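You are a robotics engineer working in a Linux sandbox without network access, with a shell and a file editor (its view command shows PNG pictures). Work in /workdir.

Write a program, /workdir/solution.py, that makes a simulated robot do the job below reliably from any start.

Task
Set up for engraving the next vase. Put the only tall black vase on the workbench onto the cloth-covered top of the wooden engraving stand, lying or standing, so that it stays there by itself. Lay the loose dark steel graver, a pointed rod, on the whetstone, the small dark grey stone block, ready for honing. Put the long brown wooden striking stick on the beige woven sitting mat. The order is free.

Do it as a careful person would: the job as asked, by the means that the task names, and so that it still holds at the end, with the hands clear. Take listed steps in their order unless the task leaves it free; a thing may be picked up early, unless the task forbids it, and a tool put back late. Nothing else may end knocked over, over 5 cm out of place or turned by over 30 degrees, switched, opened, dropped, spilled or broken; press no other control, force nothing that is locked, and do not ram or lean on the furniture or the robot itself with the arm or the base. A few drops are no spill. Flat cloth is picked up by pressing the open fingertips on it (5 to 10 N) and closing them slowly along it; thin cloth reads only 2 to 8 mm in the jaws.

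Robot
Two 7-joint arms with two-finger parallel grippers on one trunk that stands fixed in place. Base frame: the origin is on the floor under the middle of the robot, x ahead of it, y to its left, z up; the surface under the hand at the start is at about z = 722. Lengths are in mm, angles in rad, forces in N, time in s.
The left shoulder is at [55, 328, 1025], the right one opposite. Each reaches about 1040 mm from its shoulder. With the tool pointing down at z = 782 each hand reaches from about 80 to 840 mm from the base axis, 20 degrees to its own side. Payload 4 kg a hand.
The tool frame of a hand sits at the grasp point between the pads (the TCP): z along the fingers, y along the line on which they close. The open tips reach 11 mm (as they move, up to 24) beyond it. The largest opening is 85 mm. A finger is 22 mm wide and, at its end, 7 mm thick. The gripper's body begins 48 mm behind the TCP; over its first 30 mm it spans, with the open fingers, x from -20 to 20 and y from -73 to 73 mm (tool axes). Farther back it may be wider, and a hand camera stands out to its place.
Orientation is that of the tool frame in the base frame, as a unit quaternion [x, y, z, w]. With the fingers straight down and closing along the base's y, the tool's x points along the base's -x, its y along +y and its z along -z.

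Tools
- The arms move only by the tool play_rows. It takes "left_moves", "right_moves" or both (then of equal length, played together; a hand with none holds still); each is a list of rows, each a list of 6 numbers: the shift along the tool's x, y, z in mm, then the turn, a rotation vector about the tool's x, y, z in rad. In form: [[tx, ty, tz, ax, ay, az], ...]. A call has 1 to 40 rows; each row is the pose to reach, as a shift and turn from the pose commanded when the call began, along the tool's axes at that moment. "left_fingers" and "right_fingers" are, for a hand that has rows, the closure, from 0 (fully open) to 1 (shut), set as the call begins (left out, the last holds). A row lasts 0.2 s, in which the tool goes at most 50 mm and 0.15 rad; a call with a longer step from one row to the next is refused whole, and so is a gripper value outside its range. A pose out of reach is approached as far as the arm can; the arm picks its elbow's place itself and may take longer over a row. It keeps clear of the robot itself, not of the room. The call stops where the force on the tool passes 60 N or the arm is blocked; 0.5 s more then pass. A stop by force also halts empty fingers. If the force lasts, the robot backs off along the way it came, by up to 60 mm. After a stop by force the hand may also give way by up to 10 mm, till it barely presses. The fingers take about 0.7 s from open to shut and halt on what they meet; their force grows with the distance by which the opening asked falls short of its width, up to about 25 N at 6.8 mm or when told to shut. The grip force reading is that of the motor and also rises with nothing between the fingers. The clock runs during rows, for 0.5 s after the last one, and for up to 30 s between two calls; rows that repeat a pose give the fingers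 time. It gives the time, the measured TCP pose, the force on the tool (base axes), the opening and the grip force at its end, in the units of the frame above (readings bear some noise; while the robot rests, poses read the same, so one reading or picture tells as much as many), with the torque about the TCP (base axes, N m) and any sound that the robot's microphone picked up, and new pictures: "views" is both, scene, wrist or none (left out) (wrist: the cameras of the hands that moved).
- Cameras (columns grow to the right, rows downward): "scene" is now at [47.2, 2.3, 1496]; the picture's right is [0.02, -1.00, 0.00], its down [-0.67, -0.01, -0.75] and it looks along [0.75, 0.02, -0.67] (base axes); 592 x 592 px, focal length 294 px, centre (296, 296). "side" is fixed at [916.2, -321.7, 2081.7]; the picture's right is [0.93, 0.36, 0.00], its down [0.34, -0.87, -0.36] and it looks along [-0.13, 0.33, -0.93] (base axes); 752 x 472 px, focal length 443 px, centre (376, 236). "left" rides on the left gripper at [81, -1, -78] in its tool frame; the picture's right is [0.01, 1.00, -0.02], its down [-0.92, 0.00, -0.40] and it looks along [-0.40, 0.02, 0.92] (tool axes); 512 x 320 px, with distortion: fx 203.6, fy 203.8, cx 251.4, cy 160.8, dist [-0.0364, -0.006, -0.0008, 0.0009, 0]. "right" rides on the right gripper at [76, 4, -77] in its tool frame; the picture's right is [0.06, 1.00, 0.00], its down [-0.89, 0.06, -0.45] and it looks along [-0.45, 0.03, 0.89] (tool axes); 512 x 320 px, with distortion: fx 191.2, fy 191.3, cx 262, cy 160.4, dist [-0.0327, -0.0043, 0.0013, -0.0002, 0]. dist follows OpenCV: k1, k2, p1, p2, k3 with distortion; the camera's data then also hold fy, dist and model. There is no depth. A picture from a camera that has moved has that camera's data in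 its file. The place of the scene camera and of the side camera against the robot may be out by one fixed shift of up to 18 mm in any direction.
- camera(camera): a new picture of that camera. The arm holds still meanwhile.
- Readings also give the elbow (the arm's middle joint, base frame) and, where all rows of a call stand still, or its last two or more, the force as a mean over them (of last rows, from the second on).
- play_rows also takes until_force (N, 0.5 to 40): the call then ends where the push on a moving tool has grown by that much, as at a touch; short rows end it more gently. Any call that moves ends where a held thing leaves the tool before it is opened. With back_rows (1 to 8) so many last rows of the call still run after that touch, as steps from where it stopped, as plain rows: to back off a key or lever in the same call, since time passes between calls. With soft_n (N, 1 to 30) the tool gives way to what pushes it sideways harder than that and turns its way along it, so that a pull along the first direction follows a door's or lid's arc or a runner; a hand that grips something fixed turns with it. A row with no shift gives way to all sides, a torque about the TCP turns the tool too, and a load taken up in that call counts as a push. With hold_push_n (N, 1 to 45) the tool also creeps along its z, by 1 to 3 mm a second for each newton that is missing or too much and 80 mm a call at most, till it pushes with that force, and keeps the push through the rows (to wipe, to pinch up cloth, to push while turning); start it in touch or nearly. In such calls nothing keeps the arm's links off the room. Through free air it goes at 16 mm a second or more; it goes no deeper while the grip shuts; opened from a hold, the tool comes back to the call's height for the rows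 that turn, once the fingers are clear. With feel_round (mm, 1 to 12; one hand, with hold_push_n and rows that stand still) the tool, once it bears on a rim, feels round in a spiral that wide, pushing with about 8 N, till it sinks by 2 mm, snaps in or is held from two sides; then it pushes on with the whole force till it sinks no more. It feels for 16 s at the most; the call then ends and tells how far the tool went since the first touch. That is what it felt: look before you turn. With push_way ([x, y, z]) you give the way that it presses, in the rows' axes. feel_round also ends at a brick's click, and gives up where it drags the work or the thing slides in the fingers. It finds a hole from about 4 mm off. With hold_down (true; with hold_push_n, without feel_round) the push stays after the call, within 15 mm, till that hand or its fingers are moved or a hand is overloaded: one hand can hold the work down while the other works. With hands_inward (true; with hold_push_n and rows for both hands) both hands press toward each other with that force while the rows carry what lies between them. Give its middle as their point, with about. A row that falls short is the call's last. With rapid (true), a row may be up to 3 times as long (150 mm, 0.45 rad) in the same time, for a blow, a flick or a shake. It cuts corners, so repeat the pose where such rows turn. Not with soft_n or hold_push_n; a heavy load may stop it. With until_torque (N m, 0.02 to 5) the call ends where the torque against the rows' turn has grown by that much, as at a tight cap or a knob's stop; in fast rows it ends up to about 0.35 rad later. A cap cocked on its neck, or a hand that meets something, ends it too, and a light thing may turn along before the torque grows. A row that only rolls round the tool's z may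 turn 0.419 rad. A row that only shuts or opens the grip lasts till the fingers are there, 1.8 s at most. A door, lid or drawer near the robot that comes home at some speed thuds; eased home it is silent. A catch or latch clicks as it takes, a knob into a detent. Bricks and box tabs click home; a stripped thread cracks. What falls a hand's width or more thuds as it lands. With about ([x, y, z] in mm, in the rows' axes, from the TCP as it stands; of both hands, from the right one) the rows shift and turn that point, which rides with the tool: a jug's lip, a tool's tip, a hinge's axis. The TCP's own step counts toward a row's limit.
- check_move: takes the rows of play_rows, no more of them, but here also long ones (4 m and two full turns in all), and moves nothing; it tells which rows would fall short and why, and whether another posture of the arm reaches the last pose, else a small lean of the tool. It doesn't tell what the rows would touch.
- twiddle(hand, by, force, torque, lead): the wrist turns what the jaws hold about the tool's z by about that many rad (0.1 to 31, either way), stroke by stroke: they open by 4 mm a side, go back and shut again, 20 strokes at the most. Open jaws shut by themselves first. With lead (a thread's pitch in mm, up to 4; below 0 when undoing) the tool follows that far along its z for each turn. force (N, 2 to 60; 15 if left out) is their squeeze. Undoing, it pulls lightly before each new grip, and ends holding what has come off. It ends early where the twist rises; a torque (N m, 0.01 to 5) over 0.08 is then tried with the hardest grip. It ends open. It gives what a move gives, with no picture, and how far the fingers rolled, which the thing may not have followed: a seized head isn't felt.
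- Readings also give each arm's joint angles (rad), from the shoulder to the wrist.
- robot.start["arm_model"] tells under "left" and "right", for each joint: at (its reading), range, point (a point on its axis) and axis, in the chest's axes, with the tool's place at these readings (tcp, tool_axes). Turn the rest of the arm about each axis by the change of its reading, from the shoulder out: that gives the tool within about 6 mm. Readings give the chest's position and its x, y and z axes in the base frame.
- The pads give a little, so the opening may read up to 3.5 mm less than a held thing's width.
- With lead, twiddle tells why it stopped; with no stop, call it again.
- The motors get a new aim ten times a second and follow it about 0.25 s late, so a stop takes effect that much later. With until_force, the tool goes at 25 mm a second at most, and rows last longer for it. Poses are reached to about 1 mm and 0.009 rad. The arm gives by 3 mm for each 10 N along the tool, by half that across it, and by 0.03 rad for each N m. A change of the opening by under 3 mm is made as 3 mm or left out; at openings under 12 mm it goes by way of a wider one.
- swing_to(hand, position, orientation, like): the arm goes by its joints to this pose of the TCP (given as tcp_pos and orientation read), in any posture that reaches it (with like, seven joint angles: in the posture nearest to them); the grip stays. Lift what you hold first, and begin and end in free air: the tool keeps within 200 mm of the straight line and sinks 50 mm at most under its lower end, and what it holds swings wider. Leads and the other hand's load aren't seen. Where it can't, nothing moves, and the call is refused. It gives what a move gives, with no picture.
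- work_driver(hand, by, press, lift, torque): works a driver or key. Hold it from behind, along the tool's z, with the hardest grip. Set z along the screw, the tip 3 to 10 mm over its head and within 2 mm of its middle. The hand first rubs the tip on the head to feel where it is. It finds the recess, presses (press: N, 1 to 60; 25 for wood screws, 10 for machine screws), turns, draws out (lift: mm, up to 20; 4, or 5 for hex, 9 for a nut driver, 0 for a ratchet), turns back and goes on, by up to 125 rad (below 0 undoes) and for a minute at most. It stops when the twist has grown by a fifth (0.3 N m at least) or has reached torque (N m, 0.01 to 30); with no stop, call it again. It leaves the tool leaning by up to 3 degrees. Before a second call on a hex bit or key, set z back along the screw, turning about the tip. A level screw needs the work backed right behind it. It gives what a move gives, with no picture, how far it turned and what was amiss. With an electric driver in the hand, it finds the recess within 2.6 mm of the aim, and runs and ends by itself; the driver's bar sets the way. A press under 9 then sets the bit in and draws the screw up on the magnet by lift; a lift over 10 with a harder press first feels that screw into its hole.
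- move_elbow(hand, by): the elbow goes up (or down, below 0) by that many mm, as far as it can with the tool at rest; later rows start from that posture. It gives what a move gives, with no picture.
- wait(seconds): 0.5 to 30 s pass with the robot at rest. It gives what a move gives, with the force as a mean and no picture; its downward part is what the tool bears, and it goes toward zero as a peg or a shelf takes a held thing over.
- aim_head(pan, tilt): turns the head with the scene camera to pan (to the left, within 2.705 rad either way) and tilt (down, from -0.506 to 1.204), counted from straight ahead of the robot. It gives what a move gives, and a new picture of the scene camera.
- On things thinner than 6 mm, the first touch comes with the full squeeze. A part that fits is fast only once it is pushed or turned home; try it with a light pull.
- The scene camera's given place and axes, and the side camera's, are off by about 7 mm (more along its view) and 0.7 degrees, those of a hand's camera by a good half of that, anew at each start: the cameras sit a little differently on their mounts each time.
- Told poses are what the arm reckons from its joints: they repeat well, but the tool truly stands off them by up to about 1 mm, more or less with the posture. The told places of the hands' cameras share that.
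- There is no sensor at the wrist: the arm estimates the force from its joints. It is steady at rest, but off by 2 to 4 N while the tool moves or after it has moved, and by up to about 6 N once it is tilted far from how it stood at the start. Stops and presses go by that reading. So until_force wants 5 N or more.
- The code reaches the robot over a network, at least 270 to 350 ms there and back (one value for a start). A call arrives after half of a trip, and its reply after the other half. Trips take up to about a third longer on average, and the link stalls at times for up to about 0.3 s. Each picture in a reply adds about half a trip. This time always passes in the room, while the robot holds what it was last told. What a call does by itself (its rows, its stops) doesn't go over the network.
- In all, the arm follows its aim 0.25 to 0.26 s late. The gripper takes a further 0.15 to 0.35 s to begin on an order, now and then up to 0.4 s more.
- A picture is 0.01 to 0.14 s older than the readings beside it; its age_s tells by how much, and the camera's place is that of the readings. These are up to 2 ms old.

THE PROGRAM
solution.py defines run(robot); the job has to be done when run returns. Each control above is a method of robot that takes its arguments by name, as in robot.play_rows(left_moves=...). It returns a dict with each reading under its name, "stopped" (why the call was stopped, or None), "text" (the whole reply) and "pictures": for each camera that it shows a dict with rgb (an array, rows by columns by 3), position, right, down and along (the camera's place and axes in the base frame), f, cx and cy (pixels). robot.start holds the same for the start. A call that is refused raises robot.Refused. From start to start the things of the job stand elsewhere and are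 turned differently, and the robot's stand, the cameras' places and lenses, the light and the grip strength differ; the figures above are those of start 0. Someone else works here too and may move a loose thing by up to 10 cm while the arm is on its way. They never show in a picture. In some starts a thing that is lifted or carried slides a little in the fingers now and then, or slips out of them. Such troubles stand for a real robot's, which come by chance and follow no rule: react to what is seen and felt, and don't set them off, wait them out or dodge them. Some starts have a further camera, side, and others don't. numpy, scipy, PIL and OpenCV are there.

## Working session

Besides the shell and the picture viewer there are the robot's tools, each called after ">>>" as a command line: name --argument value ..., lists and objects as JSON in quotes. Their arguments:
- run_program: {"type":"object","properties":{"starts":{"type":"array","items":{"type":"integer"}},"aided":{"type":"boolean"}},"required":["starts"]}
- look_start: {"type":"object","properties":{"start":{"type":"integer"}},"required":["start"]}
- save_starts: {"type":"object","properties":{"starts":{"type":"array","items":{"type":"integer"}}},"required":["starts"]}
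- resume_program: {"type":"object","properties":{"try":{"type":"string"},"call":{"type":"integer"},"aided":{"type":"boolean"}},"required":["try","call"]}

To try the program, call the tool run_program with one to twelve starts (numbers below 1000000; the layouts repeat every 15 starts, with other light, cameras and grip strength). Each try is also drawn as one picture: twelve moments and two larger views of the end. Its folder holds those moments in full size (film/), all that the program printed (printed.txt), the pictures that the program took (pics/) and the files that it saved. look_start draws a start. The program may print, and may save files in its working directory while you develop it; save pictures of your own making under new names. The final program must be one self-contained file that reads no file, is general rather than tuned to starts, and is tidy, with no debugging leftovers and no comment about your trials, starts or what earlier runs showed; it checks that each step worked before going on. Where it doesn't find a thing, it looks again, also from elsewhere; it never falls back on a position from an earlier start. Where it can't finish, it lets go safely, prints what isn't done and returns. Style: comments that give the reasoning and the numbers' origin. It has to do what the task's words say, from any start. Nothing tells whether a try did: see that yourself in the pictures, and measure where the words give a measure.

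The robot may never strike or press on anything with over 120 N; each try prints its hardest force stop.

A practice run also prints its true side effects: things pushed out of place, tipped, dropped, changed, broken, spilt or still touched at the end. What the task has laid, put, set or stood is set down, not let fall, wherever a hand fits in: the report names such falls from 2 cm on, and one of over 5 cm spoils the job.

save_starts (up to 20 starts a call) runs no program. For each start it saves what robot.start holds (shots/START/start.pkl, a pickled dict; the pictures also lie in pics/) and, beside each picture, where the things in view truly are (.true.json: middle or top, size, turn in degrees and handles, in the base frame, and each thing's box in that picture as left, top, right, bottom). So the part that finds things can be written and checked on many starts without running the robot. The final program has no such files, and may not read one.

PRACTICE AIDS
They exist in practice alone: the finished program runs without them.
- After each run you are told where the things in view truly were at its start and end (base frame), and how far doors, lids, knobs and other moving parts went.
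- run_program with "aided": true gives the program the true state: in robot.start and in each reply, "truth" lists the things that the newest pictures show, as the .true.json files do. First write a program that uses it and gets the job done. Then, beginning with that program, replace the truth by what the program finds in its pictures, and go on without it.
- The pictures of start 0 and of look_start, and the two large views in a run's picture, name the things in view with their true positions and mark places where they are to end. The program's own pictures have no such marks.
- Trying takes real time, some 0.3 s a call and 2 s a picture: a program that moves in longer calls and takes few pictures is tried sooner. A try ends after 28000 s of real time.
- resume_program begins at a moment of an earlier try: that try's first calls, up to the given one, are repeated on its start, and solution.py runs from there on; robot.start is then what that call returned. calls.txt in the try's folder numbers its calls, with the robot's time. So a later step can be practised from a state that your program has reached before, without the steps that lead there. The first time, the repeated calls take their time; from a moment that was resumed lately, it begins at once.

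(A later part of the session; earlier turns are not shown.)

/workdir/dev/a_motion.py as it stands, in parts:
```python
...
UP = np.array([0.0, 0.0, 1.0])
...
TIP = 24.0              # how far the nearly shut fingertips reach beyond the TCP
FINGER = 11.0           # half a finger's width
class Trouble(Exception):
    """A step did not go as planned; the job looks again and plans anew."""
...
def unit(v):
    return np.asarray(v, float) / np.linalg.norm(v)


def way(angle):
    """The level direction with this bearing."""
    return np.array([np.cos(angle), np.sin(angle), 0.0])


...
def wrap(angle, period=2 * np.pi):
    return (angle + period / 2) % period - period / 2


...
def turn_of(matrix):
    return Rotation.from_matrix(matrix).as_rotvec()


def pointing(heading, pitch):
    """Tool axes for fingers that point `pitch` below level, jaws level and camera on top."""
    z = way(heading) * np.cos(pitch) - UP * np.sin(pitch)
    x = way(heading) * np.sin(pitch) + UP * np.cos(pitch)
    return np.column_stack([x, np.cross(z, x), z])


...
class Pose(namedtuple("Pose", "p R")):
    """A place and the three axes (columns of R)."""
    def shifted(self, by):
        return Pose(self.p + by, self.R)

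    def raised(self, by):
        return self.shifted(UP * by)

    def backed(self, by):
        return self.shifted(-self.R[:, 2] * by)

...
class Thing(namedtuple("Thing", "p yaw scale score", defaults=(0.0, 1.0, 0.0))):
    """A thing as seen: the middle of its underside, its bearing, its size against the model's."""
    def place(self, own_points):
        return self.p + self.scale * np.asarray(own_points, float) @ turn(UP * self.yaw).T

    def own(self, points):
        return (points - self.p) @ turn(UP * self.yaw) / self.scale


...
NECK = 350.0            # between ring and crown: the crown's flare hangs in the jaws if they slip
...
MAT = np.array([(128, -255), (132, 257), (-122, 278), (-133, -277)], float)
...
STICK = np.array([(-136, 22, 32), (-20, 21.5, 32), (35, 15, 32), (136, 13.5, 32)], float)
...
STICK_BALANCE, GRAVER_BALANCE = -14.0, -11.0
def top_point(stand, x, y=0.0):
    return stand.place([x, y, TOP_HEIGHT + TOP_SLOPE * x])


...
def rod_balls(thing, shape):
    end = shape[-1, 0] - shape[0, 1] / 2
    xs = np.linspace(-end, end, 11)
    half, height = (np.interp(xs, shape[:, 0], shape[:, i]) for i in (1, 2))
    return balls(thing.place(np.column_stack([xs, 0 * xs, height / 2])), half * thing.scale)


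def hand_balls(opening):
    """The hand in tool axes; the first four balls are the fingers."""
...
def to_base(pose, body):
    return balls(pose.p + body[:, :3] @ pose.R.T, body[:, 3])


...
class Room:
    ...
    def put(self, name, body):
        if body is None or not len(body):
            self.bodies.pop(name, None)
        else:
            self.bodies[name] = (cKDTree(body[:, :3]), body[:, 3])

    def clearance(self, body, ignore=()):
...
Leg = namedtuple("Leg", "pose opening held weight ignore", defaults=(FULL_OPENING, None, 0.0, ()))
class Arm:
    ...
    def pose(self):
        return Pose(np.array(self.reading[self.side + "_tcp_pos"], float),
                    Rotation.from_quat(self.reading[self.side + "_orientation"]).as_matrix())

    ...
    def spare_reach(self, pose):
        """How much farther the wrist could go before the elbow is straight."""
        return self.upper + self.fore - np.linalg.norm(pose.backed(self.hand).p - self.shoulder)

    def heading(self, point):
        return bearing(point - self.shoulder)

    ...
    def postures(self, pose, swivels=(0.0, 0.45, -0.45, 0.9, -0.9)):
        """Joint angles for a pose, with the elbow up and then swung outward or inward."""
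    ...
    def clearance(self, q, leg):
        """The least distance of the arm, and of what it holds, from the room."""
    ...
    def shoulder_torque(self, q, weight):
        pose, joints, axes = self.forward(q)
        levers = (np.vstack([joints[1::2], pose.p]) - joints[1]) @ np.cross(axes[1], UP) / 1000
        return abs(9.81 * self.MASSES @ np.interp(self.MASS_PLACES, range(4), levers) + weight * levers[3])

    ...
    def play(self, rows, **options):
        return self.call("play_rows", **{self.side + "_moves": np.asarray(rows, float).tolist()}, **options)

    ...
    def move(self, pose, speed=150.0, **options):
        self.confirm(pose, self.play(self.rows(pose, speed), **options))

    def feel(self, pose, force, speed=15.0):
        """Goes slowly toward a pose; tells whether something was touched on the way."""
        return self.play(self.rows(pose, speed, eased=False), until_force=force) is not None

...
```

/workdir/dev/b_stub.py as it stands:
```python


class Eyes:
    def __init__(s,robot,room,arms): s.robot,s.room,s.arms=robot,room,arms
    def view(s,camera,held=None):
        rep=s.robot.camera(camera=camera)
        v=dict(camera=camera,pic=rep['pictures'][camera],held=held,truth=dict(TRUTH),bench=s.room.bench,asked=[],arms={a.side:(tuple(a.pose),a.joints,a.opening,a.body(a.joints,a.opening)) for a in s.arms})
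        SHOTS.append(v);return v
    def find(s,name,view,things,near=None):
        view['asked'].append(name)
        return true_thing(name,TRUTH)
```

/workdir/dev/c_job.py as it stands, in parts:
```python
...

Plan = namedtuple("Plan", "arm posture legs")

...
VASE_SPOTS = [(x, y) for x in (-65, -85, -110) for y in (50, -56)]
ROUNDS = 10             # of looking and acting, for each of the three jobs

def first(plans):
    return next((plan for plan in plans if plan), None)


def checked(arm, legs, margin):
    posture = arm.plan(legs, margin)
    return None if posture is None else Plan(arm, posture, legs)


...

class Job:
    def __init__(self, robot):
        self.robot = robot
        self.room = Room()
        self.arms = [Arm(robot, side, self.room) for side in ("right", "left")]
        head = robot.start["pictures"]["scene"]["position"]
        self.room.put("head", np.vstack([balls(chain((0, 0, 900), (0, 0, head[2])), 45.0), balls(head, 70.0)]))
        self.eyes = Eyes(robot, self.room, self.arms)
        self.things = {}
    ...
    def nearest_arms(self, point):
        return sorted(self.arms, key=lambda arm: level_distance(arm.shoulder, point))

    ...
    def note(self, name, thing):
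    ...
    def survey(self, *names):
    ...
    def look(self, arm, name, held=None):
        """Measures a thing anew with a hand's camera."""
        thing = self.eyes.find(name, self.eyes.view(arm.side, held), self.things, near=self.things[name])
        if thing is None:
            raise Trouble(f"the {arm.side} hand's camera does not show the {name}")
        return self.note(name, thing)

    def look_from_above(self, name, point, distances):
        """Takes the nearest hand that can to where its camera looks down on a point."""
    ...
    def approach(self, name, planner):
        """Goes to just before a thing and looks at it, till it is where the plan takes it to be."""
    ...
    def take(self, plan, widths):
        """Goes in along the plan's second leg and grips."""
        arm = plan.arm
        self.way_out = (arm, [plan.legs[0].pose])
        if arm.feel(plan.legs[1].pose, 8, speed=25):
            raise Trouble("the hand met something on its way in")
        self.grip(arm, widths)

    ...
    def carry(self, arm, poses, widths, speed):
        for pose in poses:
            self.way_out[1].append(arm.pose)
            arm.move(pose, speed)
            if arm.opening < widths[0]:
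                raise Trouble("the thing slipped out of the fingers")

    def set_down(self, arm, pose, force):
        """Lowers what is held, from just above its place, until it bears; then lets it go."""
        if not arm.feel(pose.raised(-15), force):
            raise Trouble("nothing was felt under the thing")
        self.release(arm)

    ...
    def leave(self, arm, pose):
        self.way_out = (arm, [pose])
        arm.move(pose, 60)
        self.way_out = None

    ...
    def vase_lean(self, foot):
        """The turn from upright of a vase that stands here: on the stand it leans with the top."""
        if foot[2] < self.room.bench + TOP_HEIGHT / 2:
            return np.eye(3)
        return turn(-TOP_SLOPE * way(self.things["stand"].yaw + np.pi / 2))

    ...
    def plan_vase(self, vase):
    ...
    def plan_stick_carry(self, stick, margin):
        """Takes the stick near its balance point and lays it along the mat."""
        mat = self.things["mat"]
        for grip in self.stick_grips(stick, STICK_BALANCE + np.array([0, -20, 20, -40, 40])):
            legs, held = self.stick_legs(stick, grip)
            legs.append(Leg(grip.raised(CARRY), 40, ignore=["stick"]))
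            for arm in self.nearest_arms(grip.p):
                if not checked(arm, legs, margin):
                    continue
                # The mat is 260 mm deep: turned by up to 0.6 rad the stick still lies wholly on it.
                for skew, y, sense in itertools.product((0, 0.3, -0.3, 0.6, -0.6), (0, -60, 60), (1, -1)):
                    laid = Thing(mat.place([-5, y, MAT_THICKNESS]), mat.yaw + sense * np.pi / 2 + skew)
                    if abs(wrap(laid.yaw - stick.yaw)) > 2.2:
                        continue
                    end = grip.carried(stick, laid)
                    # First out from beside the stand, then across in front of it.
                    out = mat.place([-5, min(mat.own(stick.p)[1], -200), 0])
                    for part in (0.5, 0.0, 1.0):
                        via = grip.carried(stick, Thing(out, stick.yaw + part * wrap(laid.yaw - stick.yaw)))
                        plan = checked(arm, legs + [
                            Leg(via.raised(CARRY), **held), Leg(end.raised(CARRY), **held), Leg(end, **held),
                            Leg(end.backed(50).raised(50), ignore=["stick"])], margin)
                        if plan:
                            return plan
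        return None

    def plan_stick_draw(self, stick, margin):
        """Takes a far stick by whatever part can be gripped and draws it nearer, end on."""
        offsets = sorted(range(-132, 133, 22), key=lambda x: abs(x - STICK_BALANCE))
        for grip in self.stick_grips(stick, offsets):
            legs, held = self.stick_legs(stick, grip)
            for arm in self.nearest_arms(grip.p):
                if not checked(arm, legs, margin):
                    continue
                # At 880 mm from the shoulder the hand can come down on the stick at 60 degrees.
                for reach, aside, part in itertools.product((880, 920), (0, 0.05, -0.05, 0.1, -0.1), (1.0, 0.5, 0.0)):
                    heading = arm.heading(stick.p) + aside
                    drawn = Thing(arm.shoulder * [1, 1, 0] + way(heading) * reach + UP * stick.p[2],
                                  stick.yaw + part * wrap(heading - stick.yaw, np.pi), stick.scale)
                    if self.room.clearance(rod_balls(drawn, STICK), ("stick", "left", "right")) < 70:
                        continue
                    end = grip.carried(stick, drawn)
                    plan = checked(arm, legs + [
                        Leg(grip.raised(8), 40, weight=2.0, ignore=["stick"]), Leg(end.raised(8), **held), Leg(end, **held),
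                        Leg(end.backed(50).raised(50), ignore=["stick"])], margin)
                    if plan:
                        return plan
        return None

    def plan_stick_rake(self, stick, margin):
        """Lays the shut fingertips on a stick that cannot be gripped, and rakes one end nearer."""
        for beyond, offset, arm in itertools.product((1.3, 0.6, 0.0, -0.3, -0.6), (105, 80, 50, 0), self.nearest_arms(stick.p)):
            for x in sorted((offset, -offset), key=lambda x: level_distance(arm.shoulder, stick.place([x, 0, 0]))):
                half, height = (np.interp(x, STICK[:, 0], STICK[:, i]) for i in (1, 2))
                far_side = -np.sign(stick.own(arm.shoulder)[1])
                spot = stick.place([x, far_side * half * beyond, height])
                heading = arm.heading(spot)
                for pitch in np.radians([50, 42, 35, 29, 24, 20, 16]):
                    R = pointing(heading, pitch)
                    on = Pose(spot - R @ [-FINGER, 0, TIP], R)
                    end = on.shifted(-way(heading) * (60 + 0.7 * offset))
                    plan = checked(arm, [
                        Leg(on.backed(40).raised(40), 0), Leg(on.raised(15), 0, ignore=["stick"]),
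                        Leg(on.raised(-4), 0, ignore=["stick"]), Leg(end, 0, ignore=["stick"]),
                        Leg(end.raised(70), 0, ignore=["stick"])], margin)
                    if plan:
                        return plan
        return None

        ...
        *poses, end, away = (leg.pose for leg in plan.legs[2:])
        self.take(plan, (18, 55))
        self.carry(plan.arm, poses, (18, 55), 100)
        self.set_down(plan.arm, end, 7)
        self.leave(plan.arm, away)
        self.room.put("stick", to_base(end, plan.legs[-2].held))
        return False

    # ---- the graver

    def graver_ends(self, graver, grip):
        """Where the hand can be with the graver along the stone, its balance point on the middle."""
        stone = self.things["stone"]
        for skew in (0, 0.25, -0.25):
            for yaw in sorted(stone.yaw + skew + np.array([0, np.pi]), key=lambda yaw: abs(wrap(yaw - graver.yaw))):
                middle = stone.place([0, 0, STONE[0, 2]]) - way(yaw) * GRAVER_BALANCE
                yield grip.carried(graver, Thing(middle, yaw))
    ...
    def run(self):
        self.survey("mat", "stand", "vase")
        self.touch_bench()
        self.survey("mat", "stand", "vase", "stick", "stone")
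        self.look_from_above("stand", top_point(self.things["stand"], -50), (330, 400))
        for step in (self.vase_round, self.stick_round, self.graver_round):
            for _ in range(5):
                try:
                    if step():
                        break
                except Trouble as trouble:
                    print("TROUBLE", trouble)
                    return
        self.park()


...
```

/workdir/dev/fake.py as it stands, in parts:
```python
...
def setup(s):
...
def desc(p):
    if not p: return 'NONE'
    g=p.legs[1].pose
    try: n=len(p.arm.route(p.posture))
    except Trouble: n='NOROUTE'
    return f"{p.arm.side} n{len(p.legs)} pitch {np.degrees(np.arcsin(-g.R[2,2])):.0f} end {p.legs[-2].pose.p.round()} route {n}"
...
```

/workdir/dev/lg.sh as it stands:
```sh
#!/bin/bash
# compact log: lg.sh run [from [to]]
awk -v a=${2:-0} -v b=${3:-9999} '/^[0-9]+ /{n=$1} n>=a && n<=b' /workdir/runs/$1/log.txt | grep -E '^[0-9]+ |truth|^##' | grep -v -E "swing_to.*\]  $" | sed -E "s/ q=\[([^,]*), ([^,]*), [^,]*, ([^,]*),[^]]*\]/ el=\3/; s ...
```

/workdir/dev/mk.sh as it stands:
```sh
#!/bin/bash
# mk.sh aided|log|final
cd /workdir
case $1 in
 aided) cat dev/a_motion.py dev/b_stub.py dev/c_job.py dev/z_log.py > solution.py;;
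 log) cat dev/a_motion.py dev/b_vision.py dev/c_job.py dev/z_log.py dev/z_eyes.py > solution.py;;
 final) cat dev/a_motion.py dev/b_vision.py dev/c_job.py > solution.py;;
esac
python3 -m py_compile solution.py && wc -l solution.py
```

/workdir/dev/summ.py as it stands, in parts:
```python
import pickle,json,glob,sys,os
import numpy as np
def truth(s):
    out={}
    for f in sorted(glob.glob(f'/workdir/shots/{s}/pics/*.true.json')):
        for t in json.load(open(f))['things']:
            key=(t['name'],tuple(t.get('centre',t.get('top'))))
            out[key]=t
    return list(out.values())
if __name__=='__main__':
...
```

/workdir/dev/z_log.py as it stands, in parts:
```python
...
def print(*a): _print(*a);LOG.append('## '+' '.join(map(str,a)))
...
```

```bash
cd /workdir && python3 - <<'EOF'
p='dev/c_job.py';s=open(p).read()
old=s[s.index('    def plan_stick_rake'):s.index('    # ---- the graver')]
new='''    def stick_ease(self, stick):
        """The reach to spare for a good grip on the stick; more than 40 mm is of no further use."""
        middle = stick.place([STICK_BALANCE, 0, STICK[0, 2]])
        grips = [Pose(middle, pointing(stick.yaw + sense, 0.75)) for sense in (0, np.pi)]
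        return max(min(40, arm.spare_reach(grip), self.room.clearance(to_base(grip, hand_balls(75)), LOOSE))
                   for grip in grips for arm in self.arms)

    def stick_pulls(self, stick, lengths):
        """Pulls (arm, place along the stick, shift) that leave it easier to grip, the best first."""
        found, ease = [], self.stick_ease(stick)
        for arm, x, aside, length in itertools.product(
                self.arms, (-112, -80, -45, 20, 50, 80, 112), (0, 0.45, -0.45, 0.9, -0.9), lengths):
            spot = stick.place([x, 0, 0])
            pull = -way(arm.heading(spot) + aside) * length
            after = towed(stick, x, pull)
            body = rod_balls(after, STICK)
            # Sliding, the stick would shove the mat and the scraps beside it: it stays behind them.
            if (self.things["mat"].own(body[:, :3])[:, 0].min() > MAT[0, 0] + 60
                    and self.room.clearance(body, LOOSE) > 15):
                gain = self.stick_ease(after) - ease - 0.05 * length - 10 * abs(aside)
                found += [(gain, arm, x, pull)] if gain > 3 else []
        return [pull[1:] for pull in sorted(found, key=lambda pull: -pull[0])]

    def plan_stick_rake(self, stick, across, lengths, margin):
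        """Lays the shut fingertips on the stick, `across` half widths past its middle line, and pulls."""
        for arm, x, pull in self.stick_pulls(stick, lengths):
            far_side = -np.sign(stick.own(arm.shoulder)[1])
            if across > 1 and unit(pull) @ way(stick.yaw + far_side * np.pi / 2) > -0.45:
                continue   # a hook would slide along the edge
            spot = stick.place([x, far_side * np.interp(x, *STICK.T[:2]) * across, STICK[0, 2]])
            for skew, pitch in itertools.product((0, 0.3, -0.3, 0.6, -0.6), np.radians([55, 45, 36, 29, 23, 17])):
                R = pointing(arm.heading(spot) + skew, pitch)
                on = Pose(spot - R @ [-FINGER, 0, TIP], R)
                poses = on.raised(15), on.raised(-4), on.shifted(pull), on.shifted(pull).raised(70)
                plan = checked(arm, [Leg(on.backed(40).raised(50), 0)]
                               + [Leg(pose, 0, ignore=["stick"]) for pose in poses], margin)
                if plan:
                    return plan._replace(kind="hook" if across > 1 else "press")
        return None

    def stick_plans(self, stick):
        """From the surest way to the last resort."""
        for margin in (15, 6):
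            yield self.plan_stick_carry(stick, margin)
            yield self.plan_stick_draw(stick, margin)
            yield self.plan_stick_rake(stick, 1.6, (50, 100, 150, 200), margin)
        for across in (0.8, 0.4, 0.0, -0.3, -0.6):
            yield self.plan_stick_rake(stick, across, (40,), 6)

    def rake(self, plan):
        arm, (start, above, on, end, _) = plan.arm, (leg.pose for leg in plan.legs)
        self.way_out = (arm, [start])
        arm.move(above, 60)
        touched = arm.feel(on.raised(8 - STICK[0, 2]), 5, speed=10)
        end = arm.pose.shifted(end.p - on.p)
        rows = arm.rows(end, 30)
        if plan.kind == "press":
            # Pulled straight across by its top the stick would roll. Rubbed to and fro along
            # itself, it meets the bench's friction lengthwise and creeps across without rolling.
            steps = np.arange(1, 41)
            shifts = np.outer(steps / 40, end.p - arm.pose.p) + np.outer(12 * np.sin(steps * np.pi / 4), way(self.things["stick"].yaw))
            rows = np.hstack([shifts @ arm.pose.R, np.zeros((40, 3))])
        press = dict(hold_push_n=14, push_way=(-UP @ arm.pose.R).tolist()) if touched else {}
        stopped = arm.play(rows, **press)
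        self.leave(arm, arm.pose.raised(70).backed(50))
        if stopped:
            raise Trouble(f"raking the stick stopped: {stopped}")

    def stick_round(self):
        self.survey("mat", "stick")
        stick, mat = self.things["stick"], self.things["mat"]
        ends = mat.own(stick.place(STICK[[0, -1]] * [1, 0, 0]))
        if (np.abs(ends[:, :2]) < np.abs(MAT).min(axis=0)).all():
            return True
        self.look_from_above("stick", stick.p, (330, 420, 520))
        for _ in range(5):
            plan = self.approach("stick", lambda stick: first(self.stick_plans(stick)))
            print('stick plan', plan.arm.side, plan.kind, self.things['stick'].own(plan.legs[2].pose.p).round())
            if plan.kind in ("hook", "press"):
                self.rake(plan)
            else:
                *poses, end, away = (leg.pose for leg in plan.legs[2:])
                self.take(plan, STICK_WIDTHS)
                self.carry(plan.arm, poses, STICK_WIDTHS, 100)
                self.set_down(plan.arm, end, 7)
                self.leave(plan.arm, away)
                self.room.put("stick", to_base(end, plan.legs[-2].held))
            if plan.kind == "carry":
                break
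            self.look(plan.arm, "stick")
        return False

'''
s=s.replace(old,new)
s=s.replace('Plan = namedtuple("Plan", "arm posture legs")','Plan = namedtuple("Plan", "arm posture legs kind", defaults=("carry",))')
s=s.replace('''                        Leg(end.backed(50).raised(50), ignore=["stick"])], margin)
                    if plan:
                        return plan
        return None

    def stick_ease''','''                        Leg(end.backed(50).raised(50), ignore=["stick"])], margin)
                    if plan:
                        return plan._replace(kind="draw")
        return None

    def stick_ease''')
s=s.replace('''class Job:''','''def towed(stick, x, pull):
    """Where the stick ends when its point x slides by `pull`: it swings in behind like a trailer."""
    lever, yaw = x - STICK_BALANCE, stick.yaw
    for _ in range(10):   # 75 mm is its radius of gyration, its length over the root of 12
        yaw += pull @ way(yaw + np.pi / 2) / 10 * lever / (lever ** 2 + 75 ** 2)
    return Thing(stick.place([x, 0, 0]) + pull - way(yaw) * x * stick.scale, yaw, stick.scale)


class Job:''')
s=s.replace('ROUNDS = 10','LOOSE = ("stick", "left", "right")\nSTICK_WIDTHS = (18, 55)\nROUNDS = 10')
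s=s.replace("Leg(grip.raised(8), 40, weight=2.0, ignore=[\"stick\"]), Leg(end.raised(8), **held)","Leg(grip.raised(12), 40, weight=2.0, ignore=[\"stick\"]), Leg(end.raised(12), **held)")
open(p,'w').write(s)
EOF
cat > dev/t4.py <<'EOF'
exec(open('/workdir/dev/fake.py').read().split("if __name__")[0])
for s in range(15):
    J=setup(s);J.note('vase',Thing(top_point(J.things['stand'],-65,50)))
    for i in range(5):
        st=J.things['stick'];t=time.time();p=first(J.stick_plans(st))
        if not p: print(s,'NONE',st);break
        g=p.legs[1].pose
        print(s,p.kind,st.p[:2].round(),round(np.degrees(wrap(st.yaw))),desc(p),'own',st.own(g.p).round(),'spare %.0f'%p.arm.spare_reach(g),'lean %.2f skew %.2f'%(g.R[2,1],g.R[:,1]@way(st.yaw)),'%.1fs'%(time.time()-t))
        if p.kind=='carry': break
        e=p.legs[-2].pose;sp=e.R@g.R.T
        if p.kind=='draw': J.note('stick',Thing(e.p+sp@(st.p-g.p),st.yaw+turn_of(sp)[2],st.scale))
        else: J.note('stick',towed(st,st.own(g.p+g.R@[-11,0,24])[0],(e.p-g.p)*[1,1,0]))
EOF
python3 dev/t4.py
```

```text
0 hook [1013.  -28.] -32 left n5 pitch 29 end [879.  12. 773.] route 2 own [-59.  26.  71.] spare 15 lean 0.00 skew 0.51 4.8s
0 carry [918. -29.] -18 left n7 pitch 50 end [599. 141. 755.] route 2 own [-14.   0.  32.] spare 16 lean 0.00 skew 0.00 3.1s
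1 hook [ 964. -125.] -49 right n5 pitch 45 end [ 893. -137.  785.] route 1 own [-84.  26.  71.] spare 39 lean 0.00 skew 0.92 0.3s
1 carry [ 954. -175.] -13 right n7 pitch 50 end [635.  78. 761.] route 1 own [-14.   0.  30.] spare 20 lean 0.00 skew -0.00 0.1s
2 draw [1032.  -83.] -26 left n6 pitch 36 end [775. -17. 746.] route 2 own [-88.   0.  34.] spare 9 lean -0.12 skew -0.00 3.0s
2 carry [852. -54.] -26 right n7 pitch 60 end [585. 172. 747.] route 1 own [-14.   0.  32.] spare 6 lean 0.00 skew 0.00 0.1s
3 carry [1010.  -87.] 52 right n7 pitch 36 end [616.  87. 763.] route 1 own [-54.   0.  31.] spare 7 lean 0.12 skew -0.12 0.2s
4 hook [1120.  -55.] -134 right n5 pitch 29 end [ 843. -197.  765.] route 1 own [124.  13.  67.] spare 5 lean 0.00 skew 0.59 0.4s
4 carry [ 951. -135.] -159 right n7 pitch 42 end [609. 147. 742.] route 1 own [-14.   0.  28.] spare 30 lean 0.00 skew 0.00 0.1s
5 carry [1023. -443.] 159 right n7 pitch 36 end [ 629. -183.  754.] route 1 own [ 6.  0. 27.] spare 5 lean 0.00 skew 0.00 0.1s
6 draw [1117.   19.] -162 right n6 pitch 31 end [767. -97. 739.] route 1 own [132.  -0.  26.] spare 11 lean 0.00 skew 0.00 0.2s
6 carry [896. -54.] -162 right n7 pitch 50 end [630. 222. 745.] route 1 own [-14.   0.  30.] spare 38 lean 0.00 skew 0.00 0.1s
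7 carry [977. -16.] -138 right n7 pitch 31 end [639. 213. 762.] route 1 own [ 6.  0. 31.] spare 10 lean 0.12 skew -0.00 0.1s
8 carry [1019.  108.] -24 left n7 pitch 36 end [621. 289. 757.] route 2 own [-14.  -0.  33.] spare 10 lean -0.12 skew 0.12 1.3s
9 hook [1030.  284.] 158 left n5 pitch 36 end [917. 273. 784.] route 2 own [ 30. -19.  70.] spare 19 lean -0.00 skew -0.62 2.2s
9 carry [940. 250.] 175 left n7 pitch 50 end [594. 380. 762.] route 2 own [-14.   0.  31.] spare 36 lean 0.00 skew 0.00 1.0s
10 draw [1037.  116.] 42 right n6 pitch 21 end [766.  -8. 738.] route 1 own [-110.   -0.   25.] spare 4 lean 0.00 skew -0.00 0.2s
10 carry [860.  35.] 25 right n7 pitch 60 end [596. 265. 748.] route 1 own [-14.   0.  33.] spare 23 lean 0.00 skew -0.00 0.1s
11 hook [1018.  -96.] 114 right n5 pitch 17 end [ 849. -165.  769.] route 1 own [-41. -14.  67.] spare 9 lean 0.00 skew -0.98 0.4s
11 carry [ 858. -136.] 63 right n7 pitch 60 end [624. 144. 755.] route 1 own [-14.   0.  33.] spare 12 lean -0.00 skew -0.00 0.1s
12 hook [1028. -405.] -130 right n5 pitch 45 end [ 813. -482.  772.] route 1 own [116.  15.  69.] spare 36 lean 0.00 skew 0.88 0.3s
12 carry [ 919. -436.] -164 right n7 pitch 50 end [ 611. -184.  746.] route 1 own [-14.  -0.  29.] spare 34 lean 0.00 skew -0.00 0.1s
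13 carry [905.  91.] -173 left n7 pitch 50 end [606. 253. 759.] route 2 own [-14.   0.  32.] spare 24 lean 0.00 skew 0.00 1.1s
14 press [1085. -165.] 104 right n5 pitch 17 end [1010. -128.  777.] route 1 own [51. 23. 63.] spare 6 lean -0.00 skew -1.00 1.7s
14 hook [1058. -168.] 119 right n5 pitch 29 end [ 870. -215.  780.] route 1 own [84. -8. 67.] spare 8 lean -0.00 skew -0.97 0.4s
14 carry [ 947. -217.] -176 right n7 pitch 50 end [640. 104. 759.] route 1 own [-14.  -0.  29.] spare 25 lean 0.00 skew 0.00 0.1s
```

```bash
cd /workdir && sed -i 's/for margin in (15, 6):/for margin in (28, 10):/' dev/c_job.py && python3 dev/t4.py | cut -c1-60 | paste - - && dev/mk.sh aided && sed -i 's/for step in (self.vase_round, self.stick_round, self.graver_round):/for step in (self.stick_round,):/; s/^        self.look_from_above("stand".*$//' solution.py
```

```text
0 hook [1013.  -28.] -32 left n5 pitch 29 end [879.  12. 773	0 carry [918. -29.] -18 right n7 pitch 50 end [599. 141. 761
1 hook [ 964. -125.] -49 right n5 pitch 45 end [ 893. -137. 	1 carry [ 954. -175.] -13 right n7 pitch 50 end [635.  78. 7
2 draw [1032.  -83.] -26 left n6 pitch 36 end [775. -17. 746	2 carry [852. -54.] -26 right n7 pitch 60 end [584. 112. 747
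3 carry [1010.  -87.] 52 right n7 pitch 36 end [616.  87. 76	4 hook [1120.  -55.] -134 right n5 pitch 29 end [ 843. -197.
4 carry [ 951. -135.] -159 right n7 pitch 42 end [609. 147. 	5 carry [1023. -443.] 159 right n7 pitch 36 end [ 629. -183.
6 draw [1117.   19.] -162 right n6 pitch 31 end [754. -62. 7	6 carry [881. -13.] -159 right n7 pitch 50 end [630. 222. 74
7 carry [977. -16.] -138 right n7 pitch 31 end [639. 213. 76	8 carry [1019.  108.] -24 left n7 pitch 36 end [621. 289. 75
9 hook [1030.  284.] 158 left n5 pitch 36 end [917. 273. 784	9 carry [940. 250.] 175 left n7 pitch 50 end [590. 407. 762.
10 draw [1037.  116.] 42 right n6 pitch 21 end [749.  27. 73	10 carry [841.  75.] 27 left n7 pitch 60 end [602. 206. 748.
11 hook [1018.  -96.] 114 right n5 pitch 17 end [ 849. -165.	11 carry [ 858. -136.] 63 right n7 pitch 60 end [629.  86. 7
12 hook [1028. -405.] -130 right n5 pitch 45 end [ 813. -482	12 carry [ 919. -436.] -164 right n7 pitch 50 end [ 613. -15
13 carry [905.  91.] -173 left n7 pitch 50 end [604. 280. 75	14 press [1085. -165.] 104 right n5 pitch 17 end [1010. -128
14 hook [1058. -168.] 119 right n5 pitch 29 end [ 870. -215.	14 carry [ 947. -217.] -176 right n7 pitch 50 end [640. 104.
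1038 solution.py
```

>>> run_program --starts '[14,29,26,4,9]' --aided true

```text
start 14: the program ran to its end; ended at 91 s after 29 calls; force stops 0; side effects: none; picture: runs/009_start14/film.png
truly, at the start (base frame, mm): plain vase middle [812.0, -398.0, 929.0], turned -61.0 degrees; engraving stand top [1002.0, 132.0, 1064.0], turned -95.0 degrees; graver middle [449.0, -43.0, 732.0], turned -108.0 degrees; whetstone middle [660.0, -330.0, 736.0], turned 117.0 degrees; striking stick middle [1085.0, -165.0, 743.0], turned -76.0 degrees; sitting mat middle [644.0, 89.0, 728.0], its own corners [[547.0, 376.0, 728.0], [488.0, -177.0, 728.0], [750.0, -177.0, 728.0], [797.0, 334.0, 728.0]], 100% lying open; earphone case middle [527.0, -388.0, 738.0], turned -167.0 degrees; earphone case lid middle [533.0, -412.0, 742.0], turned to 28.0 degrees (shut 0.0, open 100.0)
truly, at the end (base frame, mm): plain vase middle [812.0, -398.0, 929.0], turned -61.0 degrees; engraving stand top [1002.0, 132.0, 1064.0], turned -95.0 degrees; graver middle [449.0, -43.0, 732.0], turned -108.0 degrees; whetstone middle [660.0, -330.0, 736.0], turned 117.0 degrees; striking stick middle [1081.0, -165.0, 743.0], turned -77.0 degrees; sitting mat middle [644.0, 89.0, 728.0], its own corners [[547.0, 376.0, 728.0], [488.0, -177.0, 728.0], [750.0, -177.0, 728.0], [797.0, 334.0, 728.0]], 100% lying open; foil scrap middle [752.0, -283.0, 728.0], its own corners [[766.0, -261.0, 728.0], [727.0, -292.0, 729.0], [737.0, -304.0, 727.0], [776.0, -274.0, 727.0]], 100% lying open; holding cord middle [886.0, 151.0, 910.0]; engraving stand middle [944.0, 194.0, 902.0], turned -95.0 degrees; fringed cloth middle [936.0, 143.0, 1058.0], its own corners [[717.0,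 235.0, 1017.0], [732.0, 68.0, 1030.0], [1137.0, 27.0, 1079.0], [1154.0, 269.0, 1076.0]], 100% lying open; earphone case lid middle [608.0, -264.0, 738.0], turned to -0.0 degrees (shut 0.0, open 100.0); earphone case middle [598.0, -242.0, 737.0], turned -156.0 degrees; spare graver middle [1372.0, -163.0, 794.0], turned 84.0 degrees; graver block middle [1378.0, -150.0, 751.0], turned -116.0 degrees; spare graver middle [1385.0, -136.0, 794.0], turned 84.0 degrees; dividers middle [870.0, -541.0, 729.0], turned 64.0 degrees
truly, parts that move: earphone case lid turns from 0 (shut) to 100 (open) degrees: 28 at the start, -0 to 28 on the way, -0 at the end; earphone case lid turns from 0 (shut) to 100 (open) degrees: -0 at the start, -0 to -0 on the way, -0 at the end; dividers leg turns from 2 (shut) to 80 (open) degrees: 52 at the start, 52 to 52 on the way, 52 at the end; earphone case lid turns from 0 (shut) to 100 (open) degrees: 28 at the start, 28 to 28 on the way, 28 at the end
stick plan right press [51. 23. 45.]
TROUBLE the right hand ended 17 mm and 0.01 rad off its aim
cpu 6

start 29: the program ran to its end; ended at 90 s after 29 calls; force stops 0; side effects: none; picture: runs/009_start29/film.png
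truly, at the start (base frame, mm): plain vase middle [812.0, -398.0, 929.0], turned -61.0 degrees; engraving stand top [1002.0, 132.0, 1064.0], turned -95.0 degrees; graver middle [449.0, -43.0, 732.0], turned -108.0 degrees; whetstone middle [660.0, -330.0, 736.0], turned 117.0 degrees; striking stick middle [1085.0, -165.0, 743.0], turned -76.0 degrees; sitting mat middle [644.0, 89.0, 728.0], its own corners [[547.0, 376.0, 728.0], [488.0, -177.0, 728.0], [750.0, -177.0, 728.0], [797.0, 334.0, 728.0]], 100% lying open; earphone case middle [527.0, -388.0, 738.0], turned -167.0 degrees; earphone case lid middle [533.0, -412.0, 742.0], turned to 28.0 degrees (shut 0.0, open 100.0)
truly, at the end (base frame, mm): plain vase middle [812.0, -398.0, 929.0], turned -61.0 degrees; engraving stand top [1002.0, 132.0, 1064.0], turned -95.0 degrees; graver middle [449.0, -43.0, 732.0], turned -108.0 degrees; whetstone middle [660.0, -330.0, 736.0], turned 117.0 degrees; striking stick middle [1041.0, -174.0, 743.0], turned -69.0 degrees; sitting mat middle [644.0, 89.0, 728.0], its own corners [[547.0, 376.0, 728.0], [488.0, -176.0, 728.0], [750.0, -177.0, 728.0], [797.0, 334.0, 728.0]], 100% lying open; foil scrap middle [752.0, -283.0, 728.0], its own corners [[766.0, -261.0, 728.0], [727.0, -292.0, 729.0], [737.0, -304.0, 727.0], [776.0, -274.0, 727.0]], 100% lying open; holding cord middle [886.0, 151.0, 910.0]; engraving stand middle [944.0, 194.0, 902.0], turned -95.0 degrees; fringed cloth middle [936.0, 143.0, 1058.0], its own corners [[717.0, 235.0, 1017.0], [732.0, 68.0, 1030.0], [1137.0, 27.0, 1079.0], [1154.0, 269.0, 1076.0]], 100% lying open; earphone case lid middle [608.0, -264.0, 738.0], turned to -0.0 degrees (shut 0.0, open 100.0); earphone case middle [598.0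, -242.0, 737.0], turned -156.0 degrees; spare graver middle [1372.0, -163.0, 794.0], turned 84.0 degrees; graver block middle [1378.0, -150.0, 751.0], turned -116.0 degrees; spare graver middle [1385.0, -136.0, 794.0], turned 84.0 degrees; dividers middle [870.0, -541.0, 729.0], turned 64.0 degrees
truly, parts that move: earphone case lid turns from 0 (shut) to 100 (open) degrees: 28 at the start, -0 to 28 on the way, -0 at the end; earphone case lid turns from 0 (shut) to 100 (open) degrees: -0 at the start, -0 to -0 on the way, -0 at the end; dividers leg turns from 2 (shut) to 80 (open) degrees: 52 at the start, 52 to 52 on the way, 52 at the end; earphone case lid turns from 0 (shut) to 100 (open) degrees: 28 at the start, 28 to 28 on the way, 28 at the end
stick plan right press [51. 23. 45.]
TROUBLE the right hand ended 24 mm and 0.05 rad off its aim
cpu 6

start 26: the program ran to its end; ended at 90 s after 30 calls; force stops 0; side effects: none; picture: runs/009_start26/film.png
truly, at the start (base frame, mm): plain vase middle [816.0, -322.0, 924.0], turned -59.0 degrees; engraving stand top [986.0, 214.0, 1059.0], turned -93.0 degrees; graver middle [372.0, 87.0, 726.0], turned 13.0 degrees; whetstone middle [638.0, -299.0, 731.0], turned -83.0 degrees; striking stick middle [1018.0, -96.0, 737.0], turned -66.0 degrees; sitting mat middle [630.0, 157.0, 722.0], its own corners [[522.0, 441.0, 723.0], [484.0, -113.0, 723.0], [745.0, -104.0, 723.0], [774.0, 408.0, 723.0]], 100% lying open; earphone case lid middle [537.0, -347.0, 737.0], turned to 28.0 degrees (shut 0.0, open 100.0); earphone case middle [530.0, -323.0, 732.0], turned -165.0 degrees
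truly, at the end (base frame, mm): plain vase middle [816.0, -322.0, 924.0], turned -59.0 degrees; engraving stand top [986.0, 214.0, 1059.0], turned -93.0 degrees; graver middle [372.0, 87.0, 726.0], turned 13.0 degrees; whetstone middle [638.0, -299.0, 731.0], turned -83.0 degrees; striking stick middle [906.0, -208.0, 737.0], turned -25.0 degrees; sitting mat middle [630.0, 158.0, 722.0], its own corners [[522.0, 441.0, 723.0], [483.0, -112.0, 723.0], [745.0, -103.0, 723.0], [774.0, 408.0, 723.0]], 100% lying open; foil scrap middle [751.0, -210.0, 722.0], its own corners [[765.0, -188.0, 723.0], [726.0, -220.0, 723.0], [737.0, -232.0, 721.0], [775.0, -200.0, 721.0]], 100% lying open; earphone case lid middle [680.0, -177.0, 732.0], turned to -0.0 degrees (shut 0.0, open 100.0); earphone case middle [659.0, -166.0, 731.0], turned -120.0 degrees; earphone case middle [530.0, -323.0, 732.0], turned -165.0 degrees; earphone case lid middle [537.0, -347.0, 737.0], turned to 28.0 degrees (shut 0.0, open 100.0); dividers leg middle [841.0, -485.0, 726.0], turned to 52.0 degrees (shut 2.0, open 80.0); dividers middle [879.0, -464.0, 723.0], turned 66.0 degrees; mobile phone middle [624.0, -455.0, 750.0], turned -18.0 degrees; holding cord middle [874.0, 230.0, 906.0]; engraving stand middle [926.0, 274.0, 896.0], turned -93.0 degrees
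truly, parts that move: earphone case lid turns from 0 (shut) to 100 (open) degrees: 28 at the start, -0 to 28 on the way, -0 at the end; earphone case lid turns from 0 (shut) to 100 (open) degrees: -0 at the start, -0 to -0 on the way, -0 at the end; dividers leg turns from 2 (shut) to 80 (open) degrees: 52 at the start, 52 to 52 on the way, 52 at the end; earphone case lid turns from 0 (shut) to 100 (open) degrees: 28 at the start, 28 to 28 on the way, 28 at the end
stick plan right hook [113.  -8.  52.]
TROUBLE the right hand ended 17 mm and 0.02 rad off its aim
cpu 4

start 4: the program ran to its end; ended at 86 s after 29 calls; force stops 0; side effects: none; picture: runs/009_start4/film.png
truly, at the start (base frame, mm): plain vase middle [819.0, -340.0, 913.0], turned -57.0 degrees; engraving stand top [968.0, 203.0, 1048.0], turned -91.0 degrees; graver middle [405.0, -111.0, 716.0], turned -45.0 degrees; whetstone middle [659.0, -364.0, 721.0], turned 17.0 degrees; striking stick middle [1120.0, -55.0, 726.0], turned 46.0 degrees; sitting mat middle [614.0, 132.0, 712.0], its own corners [[495.0, 410.0, 712.0], [479.0, -145.0, 712.0], [740.0, -124.0, 712.0], [748.0, 388.0, 712.0]], 100% lying open; earphone case lid middle [543.0, -379.0, 728.0], turned to 28.0 degrees (shut 0.0, open 100.0); earphone case middle [534.0, -351.0, 723.0], turned -163.0 degrees
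truly, at the end (base frame, mm): plain vase middle [819.0, -340.0, 913.0], turned -57.0 degrees; engraving stand top [968.0, 203.0, 1048.0], turned -91.0 degrees; graver middle [405.0, -111.0, 716.0], turned -45.0 degrees; whetstone middle [659.0, -364.0, 721.0], turned 17.0 degrees; striking stick middle [922.0, -97.0, 726.0], turned 40.0 degrees; sitting mat middle [614.0, 132.0, 712.0], its own corners [[495.0, 410.0, 712.0], [479.0, -145.0, 712.0], [740.0, -124.0, 712.0], [748.0, 388.0, 712.0]], 100% lying open; foil scrap middle [750.0, -230.0, 712.0], its own corners [[763.0, -208.0, 712.0], [726.0, -241.0, 712.0], [737.0, -253.0, 710.0], [774.0, -219.0, 711.0]], 100% lying open; earphone case lid middle [659.0, -204.0, 723.0], turned to -0.0 degrees (shut 0.0, open 100.0); earphone case middle [635.0, -193.0, 722.0], turned -114.0 degrees; dividers leg middle [853.0, -500.0, 715.0], turned to 52.0 degrees (shut 2.0, open 80.0); earphone case middle [534.0, -351.0, 723.0], turned -163.0 degrees; dividers middle [888.0, -479.0, 713.0], turned 68.0 degrees; earphone case lid middle [543.0, -379.0, 728.0], turned to 28.0 degrees (shut 0.0, open 100.0); mobile phone middle [633.0, -481.0, 739.0], turned -16.0 degrees; polished plate middle [646.0, -556.0, 723.0], turned -91.0 degrees; holding cord middle [856.0, 213.0, 895.0]
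truly, parts that move: earphone case lid turns from 0 (shut) to 100 (open) degrees: 28 at the start, -0 to 28 on the way, -0 at the end; earphone case lid turns from 0 (shut) to 100 (open) degrees: -0 at the start, -0 to -0 on the way, -0 at the end; earphone case lid turns from 0 (shut) to 100 (open) degrees: 28 at the start, 28 to 28 on the way, 28 at the end; dividers leg turns from 2 (shut) to 80 (open) degrees: 52 at the start, 52 to 52 on the way, 52 at the end
stick plan right hook [124.  13.  48.]
TROUBLE the right hand ended 14 mm and 0.03 rad off its aim
cpu 2

start 9: the program ran to its end; ended at 72 s after 26 calls; force stops 0; side effects: none; picture: runs/009_start9/film.png
truly, at the start (base frame, mm): plain vase middle [862.0, -47.0, 932.0], turned -49.0 degrees; engraving stand top [938.0, 511.0, 1067.0], turned -83.0 degrees; graver middle [397.0, -6.0, 734.0], turned -107.0 degrees; whetstone middle [724.0, -71.0, 739.0], turned 109.0 degrees; striking stick middle [1030.0, 284.0, 745.0], turned -22.0 degrees; sitting mat middle [597.0, 394.0, 731.0], its own corners [[442.0, 654.0, 731.0], [499.0, 102.0, 731.0], [755.0, 156.0, 731.0], [696.0, 665.0, 731.0]], 100% lying open; felt pad middle [499.0, -511.0, 740.0]
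truly, at the end (base frame, mm): plain vase middle [862.0, -47.0, 932.0], turned -49.0 degrees; engraving stand top [938.0, 511.0, 1067.0], turned -83.0 degrees; graver middle [397.0, -6.0, 734.0], turned -107.0 degrees; whetstone middle [724.0, -71.0, 739.0], turned 109.0 degrees; striking stick middle [938.0, 240.0, 745.0], turned -18.0 degrees; sitting mat middle [597.0, 394.0, 731.0], its own corners [[442.0, 654.0, 731.0], [499.0, 102.0, 731.0], [755.0, 156.0, 731.0], [696.0, 665.0, 731.0]], 100% lying open; holding cord middle [822.0, 506.0, 912.0]; foil scrap middle [779.0, 53.0, 730.0], its own corners [[789.0, 77.0, 731.0], [757.0, 38.0, 731.0], [769.0, 28.0, 729.0], [801.0, 67.0, 729.0]], 100% lying open; engraving stand middle [868.0, 559.0, 905.0], turned -83.0 degrees; fringed cloth middle [871.0, 508.0, 1060.0], its own corners [[638.0, 552.0, 1020.0], [687.0, 392.0, 1033.0], [1092.0, 435.0, 1082.0], [1059.0, 676.0, 1079.0]], 100% lying open; earphone case lid middle [629.0, 60.0, 741.0], turned to -0.0 degrees (shut 0.0, open 100.0); earphone case middle [604.0, 64.0, 740.0], turned -100.0 degrees
truly, parts that move: earphone case lid turns from 0 (shut) to 100 (open) degrees: -0 at the start, -0 to -0 on the way, -0 at the end
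stick plan left hook [ 30. -19.  51.]
TROUBLE the left hand ended 15 mm and 0.03 rad off its aim
cpu 2
```

```bash
cd /workdir; for s in 14 29 26 4 9; do dev/lg.sh 009_start$s | tail -10 | grep -v '##'; echo; done
```

```text
24 cam right
25 t=73.3 right p=[1048.9 -119.9 791.2] F=[-0.7 -1.4 3.1] w=0.0 el=0.251  
26 t=76.3 right {uf5} p=[1050.0 -119.8 781.3] F=[-0.4 -1.0 3.2] w=0.0 el=0.187 TOUCH r11
27 t=85.2 right {'hold_push_n': 14} p=[1015.3 -130.0 755.3] F=[5.4 -2.3 10.5] w=0.0 el=0.595  
   truth striking stick [1081.0 -165.0 743.0] yaw -77.0 tilt 0
28 t=89.0 right p=[962.9 -138.5 825.0] F=[0.7 -0.9 0.2] w=0.0 el=1.061  
29 wait {'seconds': 1.0}

25 t=72.9 right p=[1048.4 -119.6 791.4] F=[-2.0 -1.3 0.4] w=0.0 el=0.267  
26 t=76.1 right {uf5} p=[1049.2 -119.6 776.7] F=[-1.8 -1.8 1.0] w=0.0 el=0.175 TOUCH r12
27 t=84.9 right {'hold_push_n': 14} p=[1018.5 -135.1 776.1] F=[2.2 -7.5 14.6] w=0.0 el=0.627  
   truth striking stick [1058.0 -182.0 743.0] yaw -74.0 tilt 0
28 t=88.3 right p=[965.2 -137.3 836.5] F=[-2.9 -2.5 0.0] w=0.0 el=1.056  
   truth striking stick [1041.0 -174.0 743.0] yaw -69.0 tilt 0
29 wait {'seconds': 1.0}

26 t=73.0 right p=[981.9 4.0 788.4] F=[-0.6 -2.8 -0.4] w=0.0 el=0.176  
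27 t=76.3 right {uf5} p=[982.8 4.2 771.7] F=[-1.3 -4.1 0.9] w=0.0 el=0.061 TOUCH r12
28 t=85.2 right {'hold_push_n': 14} p=[847.4 -134.4 755.0] F=[2.5 0.4 13.1] w=0.0 el=1.389  
   truth striking stick [916.0 -204.0 737.0] yaw -27.0 tilt 0
29 t=87.8 right p=[804.4 -152.6 838.0] F=[-2.4 -3.2 -1.8] w=0.0 el=1.595  
   truth striking stick [906.0 -208.0 737.0] yaw -25.0 tilt 0
30 wait {'seconds': 1.0}

25 t=68.8 right p=[1039.6 -158.3 778.3] F=[1.0 -0.7 2.3] w=0.0 el=0.241  
26 t=72.7 right {uf5} p=[1040.5 -158.7 757.9] F=[1.2 -1.0 2.2] w=0.0 el=0.117 TOUCH r15
27 t=81.6 right {'hold_push_n': 14} p=[849.2 -195.3 754.3] F=[4.5 0.4 13.2] w=0.0 el=1.506  
   truth striking stick [933.0 -94.0 726.0] yaw 41.0 tilt 0
28 t=84.2 right p=[801.7 -203.9 834.1] F=[0.6 1.0 0.4] w=0.0 el=1.733  
   truth striking stick [922.0 -97.0 726.0] yaw 40.0 tilt 0
29 wait {'seconds': 1.0}

22 t=59.1 left p=[1009.2 312.7 798.3] F=[0.4 -2.5 1.0] w=0.0 el=0.463  
23 t=62.9 left {uf5} p=[1009.9 313.7 777.6] F=[0.8 -0.2 2.4] w=0.0 el=0.433 TOUCH r15
24 t=67.3 left {'hold_push_n': 14} p=[923.3 273.3 775.9] F=[6.0 1.3 13.1] w=0.0 el=1.073  
   truth striking stick [945.0 243.0 745.0] yaw -19.0 tilt 0
25 t=70.0 left p=[880.8 261.6 859.0] F=[0.5 -0.7 0.2] w=0.0 el=1.272  
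   truth striking stick [938.0 240.0 745.0] yaw -18.0 tilt 0
26 wait {'seconds': 1.0}
```

```bash
cd /workdir
cat > dev/t5.py <<'EOF'
exec(open('/workdir/dev/fake.py').read().split("if __name__")[0])
for s in range(15):
    o=[]
    for w in (11,12,13,14,15):
        J=setup(s);J.vase_weight=w
        p=J.plan_vase(J.things['vase']);d=''
        if p and p.legs[-2].pose.p[2]<1200:
            e=p.legs[-2].pose;J.note('vase',Thing(e.backed(-5).p-UP*NECK));p=J.plan_vase(J.things['vase']);d='2'
        o.append(f"{w}:{d}{(p.arm.side[0],*J.things['stand'].own(p.legs[-2].pose.backed(-5).p-p.legs[-2].pose.R[:,0]*NECK)[:2].round().astype(int).tolist()) if p else None}")
    print(s,*o)
EOF
time python3 dev/t5.py
```

```text
Still running in the background as job /tmp/bash_jobs.1000/aa9aaa694b11 (pid 2369).
```

```bash
cd /workdir; cat /tmp/bash_jobs.1000/aa9aaa694b11/stdout; kill -- -$(cat /tmp/bash_jobs.1000/aa9aaa694b11/pid)
cat > dev/t5.py <<'EOF'
exec(open('/workdir/dev/fake.py').read().split("if __name__")[0])
def maxw(arm,pose):
    best=0
    for q in arm.postures(pose):
        t0,t1=arm.shoulder_torque(q,0),arm.shoulder_torque(q,10);best=max(best,(33.8-t0)/(t1-t0)*10)
    return best
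for s in range(15):
    J=setup(s);v=J.things['vase'];o=[]
    a=J.nearest_arms(v.p)[0];o.append('pick %.1f'%maxw(a,Pose(v.p+UP*NECK,pointing(a.heading(v.p),0))))
    for sp in VASE_SPOTS:
        t=top_point(J.things['stand'],*sp);a=J.nearest_arms(t)[0];L=J.vase_lean(t)
        o.append('%s %.1f'%(sp,maxw(a,Pose(t+L@UP*NECK,L@pointing(a.heading(t),0)))))
    print(s,*o)
EOF
python3 dev/t5.py
```

```text
0 pick 25.9 (-65, 50) 22.7 (-65, -56) 20.6 (-85, 50) 26.7 (-85, -56) 24.2 (-110, 50) 32.7 (-110, -56) 29.5
1 pick 23.1 (-65, 50) 15.4 (-65, -56) 13.4 (-85, 50) 18.2 (-85, -56) 15.8 (-110, 50) 22.3 (-110, -56) 19.4
2 pick 27.1 (-65, 50) 25.8 (-65, -56) 24.2 (-85, 50) 30.3 (-85, -56) 28.3 (-110, 50) 37.4 (-110, -56) 34.7
3 pick 23.7 (-65, 50) 19.6 (-65, -56) 17.6 (-85, 50) 23.0 (-85, -56) 20.7 (-110, 50) 28.2 (-110, -56) 25.2
4 pick 23.6 (-65, 50) 20.8 (-65, -56) 18.6 (-85, 50) 24.4 (-85, -56) 21.8 (-110, 50) 29.8 (-110, -56) 26.4
5 pick 16.3 (-65, 50) 12.6 (-65, -56) 16.2 (-85, 50) 14.8 (-85, -56) 19.1 (-110, 50) 18.1 (-110, -56) 23.2
6 pick 16.4 (-65, 50) 20.0 (-65, -56) 18.1 (-85, 50) 23.5 (-85, -56) 21.2 (-110, 50) 28.7 (-110, -56) 25.8
7 pick 15.0 (-65, 50) 19.0 (-65, -56) 17.2 (-85, 50) 22.4 (-85, -56) 20.2 (-110, 50) 27.4 (-110, -56) 24.7
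8 pick 20.5 (-65, 50) 18.7 (-65, -56) 19.6 (-85, 50) 22.0 (-85, -56) 23.1 (-110, 50) 26.8 (-110, -56) 28.2
9 pick 14.6 (-65, 50) 22.1 (-65, -56) 23.9 (-85, 50) 25.9 (-85, -56) 28.1 (-110, 50) 32.5 (-110, -56) 34.6
10 pick 18.4 (-65, 50) 25.6 (-65, -56) 25.0 (-85, 50) 30.0 (-85, -56) 29.3 (-110, 50) 37.2 (-110, -56) 36.0
11 pick 24.4 (-65, 50) 17.8 (-65, -56) 16.6 (-85, 50) 20.9 (-85, -56) 19.5 (-110, 50) 25.6 (-110, -56) 23.8
12 pick 19.1 (-65, 50) 14.2 (-65, -56) 18.7 (-85, 50) 16.6 (-85, -56) 21.9 (-110, 50) 20.0 (-110, -56) 26.5
13 pick 17.2 (-65, 50) 24.0 (-65, -56) 22.9 (-85, 50) 28.3 (-85, -56) 26.9 (-110, 50) 34.8 (-110, -56) 33.0
14 pick 24.7 (-65, 50) 14.1 (-65, -56) 12.5 (-85, 50) 16.8 (-85, -56) 14.8 (-110, 50) 20.6 (-110, -56) 18.2
```

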